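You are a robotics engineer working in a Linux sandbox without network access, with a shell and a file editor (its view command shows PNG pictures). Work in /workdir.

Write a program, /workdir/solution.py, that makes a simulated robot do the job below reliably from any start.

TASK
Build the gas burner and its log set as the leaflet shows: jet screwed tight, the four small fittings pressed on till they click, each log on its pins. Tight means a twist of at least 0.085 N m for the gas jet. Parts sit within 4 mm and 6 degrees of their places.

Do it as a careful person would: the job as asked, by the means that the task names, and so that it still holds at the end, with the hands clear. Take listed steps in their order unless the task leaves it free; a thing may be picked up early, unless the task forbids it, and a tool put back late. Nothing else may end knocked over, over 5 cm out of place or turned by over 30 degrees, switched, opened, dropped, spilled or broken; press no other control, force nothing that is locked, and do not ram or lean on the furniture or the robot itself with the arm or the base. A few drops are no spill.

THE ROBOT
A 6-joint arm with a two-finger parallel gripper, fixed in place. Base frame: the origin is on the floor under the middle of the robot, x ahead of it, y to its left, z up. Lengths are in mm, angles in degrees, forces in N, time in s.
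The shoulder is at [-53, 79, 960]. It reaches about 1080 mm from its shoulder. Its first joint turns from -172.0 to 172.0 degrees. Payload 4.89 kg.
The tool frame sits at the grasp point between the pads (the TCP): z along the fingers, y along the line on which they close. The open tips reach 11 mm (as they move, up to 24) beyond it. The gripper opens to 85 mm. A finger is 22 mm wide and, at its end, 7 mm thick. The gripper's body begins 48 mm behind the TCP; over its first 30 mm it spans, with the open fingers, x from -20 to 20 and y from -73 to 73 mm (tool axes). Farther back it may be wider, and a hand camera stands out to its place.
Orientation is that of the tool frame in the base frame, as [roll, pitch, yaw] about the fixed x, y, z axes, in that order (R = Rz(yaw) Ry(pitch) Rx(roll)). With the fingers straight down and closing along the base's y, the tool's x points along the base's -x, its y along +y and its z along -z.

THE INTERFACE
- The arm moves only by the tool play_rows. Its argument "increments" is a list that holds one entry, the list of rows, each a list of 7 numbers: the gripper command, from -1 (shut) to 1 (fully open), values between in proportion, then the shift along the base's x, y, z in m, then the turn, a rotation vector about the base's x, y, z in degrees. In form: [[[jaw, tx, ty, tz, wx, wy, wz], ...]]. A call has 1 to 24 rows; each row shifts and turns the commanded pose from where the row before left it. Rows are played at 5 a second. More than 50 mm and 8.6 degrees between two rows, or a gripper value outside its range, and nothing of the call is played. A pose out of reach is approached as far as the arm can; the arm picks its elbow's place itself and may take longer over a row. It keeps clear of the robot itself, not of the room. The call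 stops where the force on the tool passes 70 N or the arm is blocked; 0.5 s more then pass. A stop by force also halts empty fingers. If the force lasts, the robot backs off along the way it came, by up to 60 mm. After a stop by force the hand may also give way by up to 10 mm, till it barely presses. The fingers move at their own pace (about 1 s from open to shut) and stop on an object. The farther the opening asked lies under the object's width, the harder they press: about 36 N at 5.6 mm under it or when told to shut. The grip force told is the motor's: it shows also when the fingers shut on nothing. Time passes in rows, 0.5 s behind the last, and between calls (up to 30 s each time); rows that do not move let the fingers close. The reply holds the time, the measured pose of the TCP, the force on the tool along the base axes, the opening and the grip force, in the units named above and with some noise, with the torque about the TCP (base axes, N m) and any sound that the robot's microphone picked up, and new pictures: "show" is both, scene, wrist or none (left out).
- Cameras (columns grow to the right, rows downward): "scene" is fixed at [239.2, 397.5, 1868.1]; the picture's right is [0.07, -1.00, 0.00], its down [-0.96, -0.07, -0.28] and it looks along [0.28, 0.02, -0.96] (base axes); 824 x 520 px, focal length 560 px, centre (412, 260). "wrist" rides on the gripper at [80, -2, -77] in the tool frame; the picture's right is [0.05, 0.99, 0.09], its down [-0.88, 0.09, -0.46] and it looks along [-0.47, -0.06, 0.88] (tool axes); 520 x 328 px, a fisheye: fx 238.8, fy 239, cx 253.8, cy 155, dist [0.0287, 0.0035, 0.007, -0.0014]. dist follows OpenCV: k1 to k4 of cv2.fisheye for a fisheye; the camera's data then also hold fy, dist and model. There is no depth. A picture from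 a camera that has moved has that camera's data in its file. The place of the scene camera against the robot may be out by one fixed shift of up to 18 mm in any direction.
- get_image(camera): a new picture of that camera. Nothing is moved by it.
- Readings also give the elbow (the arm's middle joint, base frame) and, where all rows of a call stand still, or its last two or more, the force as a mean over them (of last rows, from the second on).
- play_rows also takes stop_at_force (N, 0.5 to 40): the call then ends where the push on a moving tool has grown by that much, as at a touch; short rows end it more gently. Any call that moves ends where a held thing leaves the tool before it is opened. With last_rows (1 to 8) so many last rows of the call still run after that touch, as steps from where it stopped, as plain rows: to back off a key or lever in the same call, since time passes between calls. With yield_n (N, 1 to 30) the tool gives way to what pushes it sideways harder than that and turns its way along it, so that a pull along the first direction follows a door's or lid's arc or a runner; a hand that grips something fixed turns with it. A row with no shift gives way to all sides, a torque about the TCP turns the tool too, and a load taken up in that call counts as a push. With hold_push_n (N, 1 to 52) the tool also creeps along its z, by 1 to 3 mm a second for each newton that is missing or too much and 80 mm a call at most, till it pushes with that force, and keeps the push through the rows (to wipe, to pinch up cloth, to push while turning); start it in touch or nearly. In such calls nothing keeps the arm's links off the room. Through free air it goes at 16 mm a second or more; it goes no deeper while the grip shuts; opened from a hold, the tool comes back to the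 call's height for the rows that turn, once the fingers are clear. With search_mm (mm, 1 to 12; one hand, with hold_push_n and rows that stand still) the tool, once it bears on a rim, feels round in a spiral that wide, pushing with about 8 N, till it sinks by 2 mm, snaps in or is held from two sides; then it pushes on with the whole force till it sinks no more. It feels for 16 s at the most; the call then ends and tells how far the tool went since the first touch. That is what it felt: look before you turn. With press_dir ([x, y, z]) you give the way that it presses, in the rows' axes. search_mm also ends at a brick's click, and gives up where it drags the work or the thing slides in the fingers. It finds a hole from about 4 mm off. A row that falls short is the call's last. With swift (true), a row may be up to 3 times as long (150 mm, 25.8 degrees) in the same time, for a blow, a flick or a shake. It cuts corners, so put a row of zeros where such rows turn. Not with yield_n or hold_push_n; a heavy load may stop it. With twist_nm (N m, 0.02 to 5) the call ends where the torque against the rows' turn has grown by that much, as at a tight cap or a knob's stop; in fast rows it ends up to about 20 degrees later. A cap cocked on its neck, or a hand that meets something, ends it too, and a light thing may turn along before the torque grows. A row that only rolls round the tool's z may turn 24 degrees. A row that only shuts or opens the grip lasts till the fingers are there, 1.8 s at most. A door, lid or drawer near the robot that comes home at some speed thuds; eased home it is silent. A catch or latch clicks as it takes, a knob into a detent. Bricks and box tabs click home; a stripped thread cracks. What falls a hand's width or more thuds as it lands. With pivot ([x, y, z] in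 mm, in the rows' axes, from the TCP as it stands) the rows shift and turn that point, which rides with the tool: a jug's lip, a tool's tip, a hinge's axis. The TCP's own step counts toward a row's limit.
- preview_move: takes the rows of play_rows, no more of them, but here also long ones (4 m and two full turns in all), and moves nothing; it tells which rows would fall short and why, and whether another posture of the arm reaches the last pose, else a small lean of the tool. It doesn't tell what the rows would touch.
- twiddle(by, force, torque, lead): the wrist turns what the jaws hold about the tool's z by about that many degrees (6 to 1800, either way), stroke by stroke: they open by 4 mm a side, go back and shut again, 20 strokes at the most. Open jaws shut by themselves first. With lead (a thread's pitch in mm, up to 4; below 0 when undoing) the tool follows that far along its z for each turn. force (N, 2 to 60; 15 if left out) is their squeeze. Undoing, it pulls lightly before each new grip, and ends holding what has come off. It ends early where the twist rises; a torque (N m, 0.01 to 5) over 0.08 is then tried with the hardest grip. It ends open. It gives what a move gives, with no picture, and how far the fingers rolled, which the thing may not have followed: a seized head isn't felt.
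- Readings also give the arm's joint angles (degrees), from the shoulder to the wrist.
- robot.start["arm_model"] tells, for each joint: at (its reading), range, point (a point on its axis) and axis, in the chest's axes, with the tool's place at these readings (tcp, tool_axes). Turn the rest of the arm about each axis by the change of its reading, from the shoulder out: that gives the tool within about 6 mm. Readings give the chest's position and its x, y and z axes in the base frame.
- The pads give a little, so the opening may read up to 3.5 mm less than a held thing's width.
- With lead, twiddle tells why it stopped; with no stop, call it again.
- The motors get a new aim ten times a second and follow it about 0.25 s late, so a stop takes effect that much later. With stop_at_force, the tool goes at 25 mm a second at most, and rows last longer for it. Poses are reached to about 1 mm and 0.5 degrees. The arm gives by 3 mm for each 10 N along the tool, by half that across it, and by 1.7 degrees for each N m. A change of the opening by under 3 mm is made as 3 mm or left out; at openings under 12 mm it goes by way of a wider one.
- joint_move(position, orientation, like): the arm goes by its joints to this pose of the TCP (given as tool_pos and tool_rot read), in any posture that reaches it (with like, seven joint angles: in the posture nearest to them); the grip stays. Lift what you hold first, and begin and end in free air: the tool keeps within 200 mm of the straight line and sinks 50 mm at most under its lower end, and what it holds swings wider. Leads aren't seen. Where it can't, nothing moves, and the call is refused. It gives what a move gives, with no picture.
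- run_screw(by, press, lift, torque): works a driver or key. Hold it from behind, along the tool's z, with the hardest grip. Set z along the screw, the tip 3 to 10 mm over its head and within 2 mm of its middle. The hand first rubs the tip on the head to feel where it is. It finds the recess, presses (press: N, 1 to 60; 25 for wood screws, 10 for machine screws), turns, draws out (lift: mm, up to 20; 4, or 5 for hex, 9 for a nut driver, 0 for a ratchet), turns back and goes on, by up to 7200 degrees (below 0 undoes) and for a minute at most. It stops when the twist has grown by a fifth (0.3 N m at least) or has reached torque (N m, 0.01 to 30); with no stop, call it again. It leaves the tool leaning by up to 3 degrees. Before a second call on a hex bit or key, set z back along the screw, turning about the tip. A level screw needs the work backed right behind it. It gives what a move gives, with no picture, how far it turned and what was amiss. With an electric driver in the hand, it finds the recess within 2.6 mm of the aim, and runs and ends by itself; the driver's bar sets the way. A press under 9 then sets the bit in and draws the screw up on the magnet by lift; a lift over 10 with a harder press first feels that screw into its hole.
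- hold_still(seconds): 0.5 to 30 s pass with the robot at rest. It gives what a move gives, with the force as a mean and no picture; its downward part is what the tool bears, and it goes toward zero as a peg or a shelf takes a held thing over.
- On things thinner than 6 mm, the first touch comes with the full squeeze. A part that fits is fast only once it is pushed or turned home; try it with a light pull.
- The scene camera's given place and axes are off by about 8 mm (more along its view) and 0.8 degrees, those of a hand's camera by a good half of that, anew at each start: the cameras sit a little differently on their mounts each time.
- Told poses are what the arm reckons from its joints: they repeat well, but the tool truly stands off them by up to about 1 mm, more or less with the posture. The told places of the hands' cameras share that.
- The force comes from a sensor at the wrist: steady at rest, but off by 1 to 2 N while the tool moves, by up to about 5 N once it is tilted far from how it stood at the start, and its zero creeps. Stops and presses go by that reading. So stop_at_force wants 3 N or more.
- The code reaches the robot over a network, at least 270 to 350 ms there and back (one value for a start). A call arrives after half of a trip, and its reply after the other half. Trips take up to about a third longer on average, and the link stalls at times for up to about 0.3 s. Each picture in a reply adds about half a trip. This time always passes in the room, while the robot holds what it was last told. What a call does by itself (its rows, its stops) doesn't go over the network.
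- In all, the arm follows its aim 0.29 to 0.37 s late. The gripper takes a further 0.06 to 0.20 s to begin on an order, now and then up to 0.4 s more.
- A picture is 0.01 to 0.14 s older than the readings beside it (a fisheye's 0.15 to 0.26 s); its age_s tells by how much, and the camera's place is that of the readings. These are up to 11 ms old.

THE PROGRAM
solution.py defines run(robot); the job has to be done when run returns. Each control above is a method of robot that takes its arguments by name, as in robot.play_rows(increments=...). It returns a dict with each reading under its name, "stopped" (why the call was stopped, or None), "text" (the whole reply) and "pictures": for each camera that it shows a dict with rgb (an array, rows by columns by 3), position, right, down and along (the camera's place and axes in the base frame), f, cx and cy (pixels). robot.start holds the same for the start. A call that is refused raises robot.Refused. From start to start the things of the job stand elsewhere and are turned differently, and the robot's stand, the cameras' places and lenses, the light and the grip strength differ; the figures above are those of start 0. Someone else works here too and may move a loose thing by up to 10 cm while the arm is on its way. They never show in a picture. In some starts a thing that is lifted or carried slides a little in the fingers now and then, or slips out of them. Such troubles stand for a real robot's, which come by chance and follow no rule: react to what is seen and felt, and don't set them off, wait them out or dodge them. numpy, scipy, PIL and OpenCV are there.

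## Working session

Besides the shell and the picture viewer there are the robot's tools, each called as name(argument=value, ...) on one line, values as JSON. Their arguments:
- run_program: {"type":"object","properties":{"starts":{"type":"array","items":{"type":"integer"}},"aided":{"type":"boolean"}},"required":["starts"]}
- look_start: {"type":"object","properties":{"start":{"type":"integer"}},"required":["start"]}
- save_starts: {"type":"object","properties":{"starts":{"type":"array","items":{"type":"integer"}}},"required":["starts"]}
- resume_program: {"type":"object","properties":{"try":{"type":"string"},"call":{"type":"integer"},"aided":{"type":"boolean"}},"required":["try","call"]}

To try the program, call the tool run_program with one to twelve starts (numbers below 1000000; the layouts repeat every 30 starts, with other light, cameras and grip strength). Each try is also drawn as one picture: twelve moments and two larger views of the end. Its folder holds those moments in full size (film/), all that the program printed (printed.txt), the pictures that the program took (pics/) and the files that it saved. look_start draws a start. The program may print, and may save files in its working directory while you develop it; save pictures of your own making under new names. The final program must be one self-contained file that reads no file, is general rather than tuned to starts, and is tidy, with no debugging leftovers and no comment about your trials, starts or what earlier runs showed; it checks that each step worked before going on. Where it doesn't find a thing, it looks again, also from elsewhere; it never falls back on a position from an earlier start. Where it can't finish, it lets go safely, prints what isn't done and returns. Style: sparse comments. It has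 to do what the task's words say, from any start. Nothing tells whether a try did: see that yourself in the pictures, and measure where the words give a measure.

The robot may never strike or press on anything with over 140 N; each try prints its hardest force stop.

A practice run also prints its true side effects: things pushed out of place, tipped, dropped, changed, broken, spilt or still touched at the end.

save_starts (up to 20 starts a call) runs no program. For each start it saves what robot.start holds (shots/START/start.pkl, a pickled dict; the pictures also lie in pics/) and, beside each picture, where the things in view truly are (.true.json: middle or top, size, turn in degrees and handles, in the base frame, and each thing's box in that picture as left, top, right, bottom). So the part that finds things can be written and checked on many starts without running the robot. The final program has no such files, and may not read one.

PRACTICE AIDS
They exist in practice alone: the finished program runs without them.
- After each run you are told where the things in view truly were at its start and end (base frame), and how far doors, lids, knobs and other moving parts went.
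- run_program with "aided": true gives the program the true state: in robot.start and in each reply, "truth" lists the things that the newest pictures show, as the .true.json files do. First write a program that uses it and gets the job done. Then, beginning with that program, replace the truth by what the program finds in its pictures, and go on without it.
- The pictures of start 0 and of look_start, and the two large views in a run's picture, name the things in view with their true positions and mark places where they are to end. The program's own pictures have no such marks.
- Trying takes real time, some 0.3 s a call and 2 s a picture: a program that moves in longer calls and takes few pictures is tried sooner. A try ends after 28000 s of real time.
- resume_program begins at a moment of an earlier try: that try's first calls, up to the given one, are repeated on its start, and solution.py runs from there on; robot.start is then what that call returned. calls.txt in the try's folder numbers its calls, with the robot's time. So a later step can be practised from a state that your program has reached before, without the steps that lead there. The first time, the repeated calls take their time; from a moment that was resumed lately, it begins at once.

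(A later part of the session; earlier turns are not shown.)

run_program(starts=[620,621,622,623,624,625,626,627,628,629])

```text
start 620: the program ran to its end; ended at 1273 s after 543 calls; force stops 0; side effects: none; picture: runs/100_start620/film.png
truly, at the start (base frame, mm): burner bar middle [351.0, 685.0, 761.0], turned 48.0 degrees; grate bar middle [646.0, 249.0, 784.0], turned 54.0 degrees; grate bar middle [293.0, 874.0, 784.0], turned -16.0 degrees; oak log middle [306.0, 732.0, 770.0], turned 44.0 degrees; ash log middle [763.0, 375.0, 770.0], turned 49.0 degrees; birch log middle [787.0, 152.0, 757.0], turned -7.0 degrees; charred log middle [968.0, 304.0, 757.0], turned -160.0 degrees; birch log middle [720.0, 592.0, 757.0], turned 132.0 degrees; gas jet middle [888.0, 408.0, 755.0], turned -10.0 degrees; pilot hood middle [387.0, 460.0, 754.0], turned -98.0 degrees; spark electrode middle [830.0, 279.0, 754.0], turned -45.0 degrees; flame sensor middle [993.0, 482.0, 753.0], turned 114.0 degrees; igniter button middle [661.0, 338.0, 756.0], turned 137.0 degrees; burner pan middle [522.0, 545.0, 770.0], turned -45.0 degrees
truly, at the end (base frame, mm): burner bar middle [532.0, 559.0, 791.0], turned -45.0 degrees; grate bar middle [478.0, 614.0, 800.0], turned 135.0 degrees; grate bar middle [590.0, 500.0, 800.0], turned -45.0 degrees; oak log middle [566.0, 588.0, 842.0], turned -45.0 degrees; ash log middle [501.0, 525.0, 842.0], turned 135.0 degrees; birch log middle [589.0, 500.0, 863.0], turned 20.0 degrees; charred log middle [534.0, 557.0, 863.0], turned 45.0 degrees; birch log middle [478.0, 613.0, 863.0], turned -110.0 degrees; pilot hood middle [400.0, 544.0, 784.0], turned 150.0 degrees; spark electrode middle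 [432.0, 512.0, 786.0], turned -52.0 degrees; flame sensor middle [464.0, 480.0, 788.0], turned 91.0 degrees; igniter button middle [537.0, 406.0, 776.0], turned 89.0 degrees; burner pan middle [522.0, 545.0, 770.0], turned -45.0 degrees; wooden rest middle [347.0, 681.0, 749.0], turned -45.0 degrees; leaflet middle [727.0, 843.0, 878.0], turned -43.0 degrees
gas jet: tightened with 0.21 N m
The burner and its log set are built.

start 621: the program ran to its end; ended at 1231 s after 509 calls; force stops 0; side effects: none; picture: runs/100_start621/film.png
truly, at the start (base frame, mm): burner bar middle [418.0, 620.0, 745.0], turned 42.0 degrees; grate bar middle [684.0, 111.0, 770.0], turned 108.0 degrees; grate bar middle [772.0, 12.0, 770.0], turned 100.0 degrees; oak log middle [353.0, 703.0, 756.0], turned 23.0 degrees; ash log middle [321.0, 893.0, 756.0], turned -13.0 degrees; birch log middle [862.0, 346.0, 743.0], turned -123.0 degrees; charred log middle [774.0, 288.0, 743.0], turned 106.0 degrees; birch log middle [724.0, 618.0, 743.0], turned 168.0 degrees; gas jet middle [827.0, 148.0, 741.0], turned 23.0 degrees; pilot hood middle [981.0, 257.0, 740.0], turned 8.0 degrees; spark electrode middle [879.0, 228.0, 740.0], turned 137.0 degrees; flame sensor middle [866.0, 425.0, 738.0], turned 27.0 degrees; igniter button middle [721.0, 531.0, 742.0], turned 50.0 degrees; burner pan middle [560.0, 458.0, 756.0], turned -59.0 degrees; wooden rest middle [411.0, 644.0, 735.0], turned -70.0 degrees
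truly, at the end (base frame, mm): burner bar middle [574.0, 469.0, 776.0], turned -59.0 degrees; grate bar middle [534.0, 535.0, 786.0], turned 121.0 degrees; grate bar middle [616.0, 398.0, 786.0], turned -59.0 degrees; oak log middle [614.0, 490.0, 828.0], turned 121.0 degrees; ash log middle [536.0, 443.0, 828.0], turned -59.0 degrees; birch log middle [616.0, 399.0, 849.0], turned 6.0 degrees; charred log middle [575.0, 467.0, 849.0], turned -149.0 degrees; birch log middle [534.0, 534.0, 849.0], turned 56.0 degrees; pilot hood middle [442.0, 486.0, 769.0], turned 151.0 degrees; spark electrode middle [465.0, 448.0, 771.0], turned -58.0 degrees; flame sensor middle [489.0, 409.0, 773.0], turned -74.0 degrees; igniter button middle [543.0, 319.0, 762.0], turned 6.0 degrees; burner pan middle [560.0, 458.0, 756.0], turned -59.0 degrees; wooden rest middle [410.0, 644.0, 735.0], turned -70.0 degrees
gas jet: tightened with 0.25 N m
The burner and its log set are built.

start 622: the program ran to its end; ended at 1100 s after 482 calls; force stops 0; side effects: none; picture: runs/100_start622/film.png
truly, at the start (base frame, mm): burner bar middle [417.0, 608.0, 756.0], turned 35.0 degrees; grate bar middle [577.0, 205.0, 780.0], turned -32.0 degrees; grate bar middle [647.0, 124.0, 780.0], turned -48.0 degrees; oak log middle [316.0, 808.0, 765.0], turned 50.0 degrees; ash log middle [436.0, 737.0, 765.0], turned 23.0 degrees; birch log middle [825.0, 230.0, 753.0], turned 131.0 degrees; charred log middle [734.0, 1.0, 753.0], turned -152.0 degrees; birch log middle [933.0, 278.0, 753.0], turned 2.0 degrees; gas jet middle [764.0, 401.0, 750.0], turned -33.0 degrees; pilot hood middle [687.0, 295.0, 749.0], turned 10.0 degrees; spark electrode middle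 [371.0, 408.0, 749.0], turned -49.0 degrees; flame sensor middle [665.0, 557.0, 748.0], turned 12.0 degrees; igniter button middle [753.0, 512.0, 751.0], turned -105.0 degrees; burner pan middle [556.0, 451.0, 766.0], turned -57.0 degrees; wooden rest middle [406.0, 608.0, 745.0], turned -51.0 degrees
truly, at the end (base frame, mm): burner bar middle [569.0, 462.0, 786.0], turned -57.0 degrees; grate bar middle [527.0, 527.0, 796.0], turned 123.0 degrees; grate bar middle [614.0, 394.0, 796.0], turned 123.0 degrees; oak log middle [609.0, 485.0, 837.0], turned 123.0 degrees; ash log middle [533.0, 436.0, 837.0], turned 123.0 degrees; birch log middle [527.0, 527.0, 859.0], turned -122.0 degrees; charred log middle [570.0, 461.0, 859.0], turned 33.0 degrees; birch log middle [613.0, 394.0, 859.0], turned 8.0 degrees; pilot hood middle [437.0, 474.0, 779.0], turned 161.0 degrees; spark electrode middle [461.0, 437.0, 781.0], turned -73.0 degrees; flame sensor middle [486.0, 399.0, 783.0], turned -102.0 degrees; igniter button middle [543.0, 311.0, 771.0], turned -162.0 degrees; burner pan middle [556.0, 451.0, 766.0], turned -57.0 degrees; wooden rest middle [406.0, 608.0, 745.0], turned -51.0 degrees; leaflet middle [874.0, 565.0, 873.0], turned -59.0 degrees
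gas jet: tightened with 0.21 N m
The burner and its log set are built.

start 623: the program ran to its end; ended at 1080 s after 461 calls; force stops 0; side effects: none; picture: runs/100_start623/film.png
truly, at the start (base frame, mm): burner bar middle [247.0, 611.0, 764.0], turned 42.0 degrees; grate bar middle [77.0, 763.0, 788.0], turned -150.0 degrees; grate bar middle [741.0, 566.0, 788.0], turned 51.0 degrees; oak log middle [220.0, 686.0, 773.0], turned 40.0 degrees; ash log middle [721.0, 278.0, 773.0], turned 130.0 degrees; birch log middle [851.0, 121.0, 761.0], turned -122.0 degrees; charred log middle [755.0, 395.0, 761.0], turned 139.0 degrees; birch log middle [876.0, 313.0, 761.0], turned 23.0 degrees; gas jet middle [552.0, 272.0, 758.0], turned 64.0 degrees; pilot hood middle [680.0, 223.0, 758.0], turned 70.0 degrees; spark electrode middle [637.0, 576.0, 757.0], turned 82.0 degrees; flame sensor middle [819.0, 432.0, 756.0], turned 112.0 degrees; igniter button middle [575.0, 679.0, 759.0], turned 13.0 degrees; burner pan middle [475.0, 505.0, 774.0], turned -53.0 degrees
truly, at the end (base frame, mm): burner bar middle [487.0, 518.0, 794.0], turned -53.0 degrees; grate bar middle [538.0, 452.0, 804.0], turned -53.0 degrees; grate bar middle [440.0, 580.0, 804.0], turned -53.0 degrees; oak log middle [525.0, 543.0, 845.0], turned 127.0 degrees; ash log middle [453.0, 488.0, 845.0], turned -53.0 degrees; birch log middle [538.0, 453.0, 867.0], turned -168.0 degrees; charred log middle [489.0, 515.0, 867.0], turned 37.0 degrees; birch log middle [442.0, 578.0, 867.0], turned -117.0 degrees; pilot hood middle [355.0, 520.0, 787.0], turned 157.0 degrees; spark electrode middle [382.0, 485.0, 789.0], turned -52.0 degrees; flame sensor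 middle [409.0, 449.0, 791.0], turned -68.0 degrees; igniter button middle [473.0, 365.0, 779.0], turned -71.0 degrees; burner pan middle [475.0, 505.0, 774.0], turned -53.0 degrees; wooden rest middle [295.0, 646.0, 753.0], turned -38.0 degrees; leaflet middle [683.0, 798.0, 881.0], turned -36.0 degrees
gas jet: tightened with 0.29 N m
The burner and its log set are built.

start 624: the program ran to its end; ended at 1233 s after 535 calls; force stops 0; side effects: none; picture: runs/100_start624/film.png
truly, at the start (base frame, mm): burner bar middle [338.0, 756.0, 758.0], turned 52.0 degrees; grate bar middle [651.0, 397.0, 782.0], turned -49.0 degrees; grate bar middle [697.0, 326.0, 782.0], turned -33.0 degrees; oak log middle [231.0, 812.0, 768.0], turned 64.0 degrees; ash log middle [68.0, 873.0, 768.0], turned -69.0 degrees; birch log middle [802.0, 233.0, 755.0], turned 46.0 degrees; charred log middle [782.0, 464.0, 755.0], turned -51.0 degrees; birch log middle [889.0, 542.0, 755.0], turned 133.0 degrees; gas jet middle [638.0, 722.0, 753.0], turned -28.0 degrees; pilot hood middle [445.0, 468.0, 752.0], turned 70.0 degrees; spark electrode middle [758.0, 591.0, 752.0], turned -176.0 degrees; flame sensor middle [692.0, 553.0, 750.0], turned 168.0 degrees; igniter button middle [720.0, 616.0, 754.0], turned -128.0 degrees
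truly, at the end (base frame, mm): burner bar middle [502.0, 648.0, 788.0], turned -40.0 degrees; grate bar middle [443.0, 699.0, 798.0], turned 140.0 degrees; grate bar middle [566.0, 596.0, 798.0], turned -40.0 degrees; oak log middle [533.0, 682.0, 840.0], turned 141.0 degrees; ash log middle [475.0, 613.0, 840.0], turned 140.0 degrees; birch log middle [565.0, 596.0, 861.0], turned -155.0 degrees; charred log middle [505.0, 647.0, 861.0], turned -130.0 degrees; birch log middle [443.0, 698.0, 861.0], turned 75.0 degrees; pilot hood middle [372.0, 622.0, 781.0], turned 162.0 degrees; spark electrode middle [407.0, 593.0, 783.0], turned -40.0 degrees; flame sensor middle [441.0, 564.0, 785.0], turned -85.0 degrees; igniter button middle [522.0, 496.0, 774.0], turned 176.0 degrees; burner pan middle [493.0, 634.0, 768.0], turned -40.0 degrees; wooden rest middle [334.0, 780.0, 747.0], turned -27.0 degrees; leaflet middle [648.0, 946.0, 876.0], turned -49.0 degrees
gas jet: tightened with 0.25 N m
The burner and its log set are built.

start 625: the program ran to its end; ended at 1202 s after 520 calls; force stops 0; side effects: none; picture: runs/100_start625/film.png
truly, at the start (base frame, mm): burner bar middle [397.0, 752.0, 750.0], turned -135.0 degrees; grate bar middle [632.0, 297.0, 774.0], turned -37.0 degrees; grate bar middle [676.0, 220.0, 774.0], turned -52.0 degrees; oak log middle [216.0, 954.0, 759.0], turned -105.0 degrees; ash log middle [357.0, 803.0, 759.0], turned -135.0 degrees; birch log middle [724.0, 153.0, 747.0], turned 25.0 degrees; charred log middle [799.0, 95.0, 747.0], turned -112.0 degrees; birch log middle [880.0, 392.0, 747.0], turned 116.0 degrees; gas jet middle [529.0, 305.0, 744.0], turned 64.0 degrees; pilot hood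 middle [500.0, 354.0, 744.0], turned -45.0 degrees; spark electrode middle [689.0, 432.0, 743.0], turned -161.0 degrees; flame sensor middle [659.0, 635.0, 742.0], turned -142.0 degrees; igniter button middle [407.0, 486.0, 745.0], turned -114.0 degrees
truly, at the end (base frame, mm): burner bar middle [555.0, 565.0, 780.0], turned -50.0 degrees; grate bar middle [505.0, 625.0, 790.0], turned 130.0 degrees; grate bar middle [609.0, 502.0, 790.0], turned 130.0 degrees; oak log middle [592.0, 593.0, 831.0], turned 130.0 degrees; ash log middle [523.0, 535.0, 831.0], turned -50.0 degrees; birch log middle [609.0, 503.0, 853.0], turned 15.0 degrees; charred log middle [557.0, 564.0, 853.0], turned -140.0 degrees; birch log middle [506.0, 623.0, 853.0], turned 65.0 degrees; pilot hood middle [423.0, 561.0, 773.0], turned 160.0 degrees; spark electrode middle [452.0, 527.0, 775.0], turned -50.0 degrees; flame sensor middle [481.0, 492.0, 777.0], turned -65.0 degrees; igniter button middle [548.0, 412.0, 765.0], turned 103.0 degrees; burner pan middle [543.0, 552.0, 760.0], turned -50.0 degrees; wooden rest middle [368.0, 697.0, 739.0], turned -43.0 degrees; leaflet middle [752.0, 796.0, 868.0], turned -58.0 degrees
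gas jet: tightened with 0.24 N m
The burner and its log set are built.

start 626: the program ran to its end; ended at 1195 s after 508 calls; force stops 0; side effects: none; picture: runs/100_start626/film.png
truly, at the start (base frame, mm): burner bar middle [323.0, 814.0, 751.0], turned -119.0 degrees; grate bar middle [679.0, 591.0, 775.0], turned 150.0 degrees; grate bar middle [668.0, 469.0, 775.0], turned -47.0 degrees; oak log middle [62.0, 895.0, 761.0], turned 85.0 degrees; ash log middle [191.0, 802.0, 761.0], turned 65.0 degrees; birch log middle [827.0, 484.0, 748.0], turned -114.0 degrees; charred log middle [854.0, 650.0, 748.0], turned -103.0 degrees; birch log middle [926.0, 381.0, 748.0], turned 91.0 degrees; gas jet middle [513.0, 875.0, 746.0], turned 179.0 degrees; pilot hood middle [452.0, 515.0, 745.0], turned -75.0 degrees; spark electrode middle [718.0, 375.0, 745.0], turned -94.0 degrees; flame sensor middle [800.0, 558.0, 743.0], turned 51.0 degrees; igniter button middle [532.0, 453.0, 747.0], turned -145.0 degrees
truly, at the end (base frame, mm): burner bar middle [491.0, 694.0, 781.0], turned -32.0 degrees; grate bar middle [425.0, 735.0, 791.0], turned -32.0 degrees; grate bar middle [561.0, 650.0, 791.0], turned 148.0 degrees; oak log middle [517.0, 732.0, 833.0], turned -32.0 degrees; ash log middle [469.0, 655.0, 833.0], turned -32.0 degrees; birch log middle [425.0, 735.0, 854.0], turned 83.0 degrees; charred log middle [492.0, 693.0, 854.0], turned 58.0 degrees; birch log middle [560.0, 653.0, 854.0], turned -147.0 degrees; pilot hood middle [366.0, 649.0, 774.0], turned 162.0 degrees; spark electrode middle [404.0, 625.0, 776.0], turned -61.0 degrees; flame sensor middle [442.0, 601.0, 778.0], turned -78.0 degrees; igniter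 button middle [531.0, 546.0, 767.0], turned -73.0 degrees; burner pan middle [484.0, 678.0, 761.0], turned -32.0 degrees; wooden rest middle [275.0, 753.0, 740.0], turned -46.0 degrees; leaflet middle [607.0, 1016.0, 869.0], turned -33.0 degrees
gas jet: the part slipped out of the fingers
gas jet: tightened with 0.34 N m
The burner and its log set are built.

start 627: the program ran to its end; ended at 1274 s after 547 calls; force stops 0; side effects: none; picture: runs/100_start627/film.png
truly, at the start (base frame, mm): burner bar middle [239.0, 804.0, 757.0], turned 67.0 degrees; grate bar middle [619.0, 598.0, 781.0], turned 140.0 degrees; grate bar middle [684.0, 460.0, 781.0], turned -48.0 degrees; oak log middle [75.0, 910.0, 767.0], turned 56.0 degrees; ash log middle [134.0, 848.0, 767.0], turned 44.0 degrees; birch log middle [804.0, 609.0, 754.0], turned 136.0 degrees; charred log middle [716.0, 399.0, 754.0], turned 36.0 degrees; birch log middle [758.0, 563.0, 754.0], turned 149.0 degrees; gas jet middle [801.0, 459.0, 752.0], turned -81.0 degrees; pilot hood middle [834.0, 325.0, 751.0], turned -64.0 degrees; spark electrode middle [876.0, 498.0, 751.0], turned 178.0 degrees; flame sensor middle [712.0, 681.0, 749.0], turned 154.0 degrees; igniter button middle [585.0, 406.0, 753.0], turned -179.0 degrees
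truly, at the end (base frame, mm): burner bar middle [450.0, 709.0, 787.0], turned -32.0 degrees; grate bar middle [386.0, 750.0, 797.0], turned 148.0 degrees; grate bar middle [521.0, 665.0, 797.0], turned 148.0 degrees; oak log middle [477.0, 746.0, 839.0], turned 148.0 degrees; ash log middle [430.0, 670.0, 839.0], turned -32.0 degrees; birch log middle [520.0, 666.0, 860.0], turned 33.0 degrees; charred log middle [454.0, 708.0, 860.0], turned -122.0 degrees; birch log middle [387.0, 749.0, 860.0], turned -97.0 degrees; pilot hood middle [326.0, 665.0, 780.0], turned 166.0 degrees; spark electrode middle [364.0, 641.0, 782.0], turned -62.0 degrees; flame sensor middle [402.0, 617.0, 784.0], turned -46.0 degrees; igniter button middle [491.0, 561.0, 773.0], turned 177.0 degrees; burner pan middle [444.0, 693.0, 767.0], turned -32.0 degrees; leaflet middle [596.0, 958.0, 875.0], turned -24.0 degrees; wooden rest middle [258.0, 847.0, 746.0], turned -26.0 degrees
gas jet: the part slipped out of the fingers
gas jet: tightened with 0.38 N m
grate bar: the part slipped out of the fingers
The burner and its log set are built.

start 628: the program ran to its end; ended at 1221 s after 521 calls; force stops 0; side effects: none; picture: runs/100_start628/film.png
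truly, at the start (base frame, mm): burner bar middle [610.0, 746.0, 746.0], turned 139.0 degrees; grate bar middle [484.0, 399.0, 776.0], turned 61.0 degrees; grate bar middle [702.0, 385.0, 776.0], turned -36.0 degrees; oak log middle [217.0, 849.0, 762.0], turned 58.0 degrees; ash log middle [117.0, 921.0, 762.0], turned 57.0 degrees; birch log middle [868.0, 409.0, 749.0], turned -73.0 degrees; charred log middle [742.0, 248.0, 749.0], turned 138.0 degrees; birch log middle [884.0, 659.0, 749.0], turned -99.0 degrees; gas jet middle [677.0, 513.0, 747.0], turned -55.0 degrees; pilot hood middle [615.0, 297.0, 746.0], turned 130.0 degrees; spark electrode middle [652.0, 425.0, 746.0], turned -107.0 degrees; flame sensor middle [773.0, 334.0, 744.0], turned -79.0 degrees; igniter button middle [780.0, 485.0, 748.0], turned -27.0 degrees
truly, at the end (base frame, mm): burner bar middle [502.0, 640.0, 782.0], turned -46.0 degrees; grate bar middle [449.0, 695.0, 792.0], turned 134.0 degrees; grate bar middle [560.0, 581.0, 792.0], turned 134.0 degrees; oak log middle [537.0, 670.0, 834.0], turned -46.0 degrees; ash log middle [472.0, 607.0, 834.0], turned -46.0 degrees; birch log middle [559.0, 582.0, 855.0], turned -161.0 degrees; charred log middle [505.0, 638.0, 855.0], turned 44.0 degrees; birch log middle [450.0, 694.0, 855.0], turned -111.0 degrees; pilot hood middle [370.0, 626.0, 775.0], turned -177.0 degrees; spark electrode middle [402.0, 594.0, 777.0], turned -60.0 degrees; flame sensor middle [433.0, 562.0, 779.0], turned -76.0 degrees; igniter button middle [506.0, 487.0, 768.0], turned 79.0 degrees; burner pan middle [492.0, 626.0, 762.0], turned -46.0 degrees; wooden rest middle [287.0, 797.0, 741.0], turned -25.0 degrees; leaflet middle [612.0, 979.0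, 870.0], turned -43.0 degrees
gas jet: tightened with 0.32 N m
The burner and its log set are built.

start 629: the program ran to its end; ended at 1179 s after 502 calls; force stops 0; side effects: none; picture: runs/100_start629/film.png
truly, at the start (base frame, mm): burner bar middle [217.0, 710.0, 759.0], turned 41.0 degrees; grate bar middle [527.0, 282.0, 783.0], turned -100.0 degrees; grate bar middle [628.0, 390.0, 783.0], turned 22.0 degrees; oak log middle [22.0, 857.0, 768.0], turned 53.0 degrees; ash log middle [120.0, 790.0, 768.0], turned -126.0 degrees; birch log middle [814.0, 218.0, 756.0], turned -100.0 degrees; charred log middle [799.0, 485.0, 756.0], turned 96.0 degrees; birch log middle [558.0, 642.0, 756.0], turned 123.0 degrees; gas jet middle [304.0, 444.0, 753.0], turned -25.0 degrees; pilot hood middle [647.0, 543.0, 753.0], turned -15.0 degrees; spark electrode middle [689.0, 255.0, 752.0], turned -88.0 degrees; flame sensor middle [735.0, 333.0, 751.0], turned 110.0 degrees; igniter button middle [329.0, 399.0, 754.0], turned -49.0 degrees; burner pan middle [401.0, 573.0, 769.0], turned -42.0 degrees; wooden rest middle [261.0, 756.0, 748.0], turned -55.0 degrees
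truly, at the end (base frame, mm): burner bar middle [411.0, 587.0, 789.0], turned -42.0 degrees; grate bar middle [473.0, 532.0, 799.0], turned 138.0 degrees; grate bar middle [353.0, 640.0, 799.0], turned -42.0 degrees; oak log middle [443.0, 620.0, 840.0], turned 138.0 degrees; ash log middle [383.0, 553.0, 840.0], turned -42.0 degrees; birch log middle [472.0, 534.0, 862.0], turned 24.0 degrees; charred log middle [413.0, 586.0, 862.0], turned -132.0 degrees; birch log middle [354.0, 639.0, 862.0], turned 73.0 degrees; pilot hood middle [280.0, 565.0, 782.0], turned 166.0 degrees; spark electrode middle [314.0, 535.0, 784.0], turned -51.0 degrees; flame sensor middle [347.0, 505.0, 786.0], turned -87.0 degrees; igniter button middle [426.0, 435.0, 774.0], turned 139.0 degrees; burner pan middle [401.0, 573.0, 769.0], turned -42.0 degrees; wooden rest middle [261.0, 756.0, 748.0], turned -55.0 degrees; leaflet middle [646.0, 826.0, 877.0], turned -40.0 degrees
gas jet: tightened with 0.25 N m
The burner and its log set are built.
```

```bash
cd /workdir; R="runs/098_*/printed.txt runs/099_*/printed.txt runs/100_*/printed.txt"; echo built $(grep -l "are built" $R | wc -l); echo slips $(cat $R | grep -c slipped) in $(grep -l slipped $R | wc -l); grep -ho "[0-9.]* N m" $R | sort -n | sed -n '1p;$p'; cat $R | grep -vE "slipped|tightened|are built"; md5sum solution.py runs/100_start629/solution.py
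```

```text
built 30
slips 10 in 7
0.21 N m
0.38 N m
2ff66917826e38241f2d23b5b5ef0c89  solution.py
2ff66917826e38241f2d23b5b5ef0c89  runs/100_start629/solution.py
```

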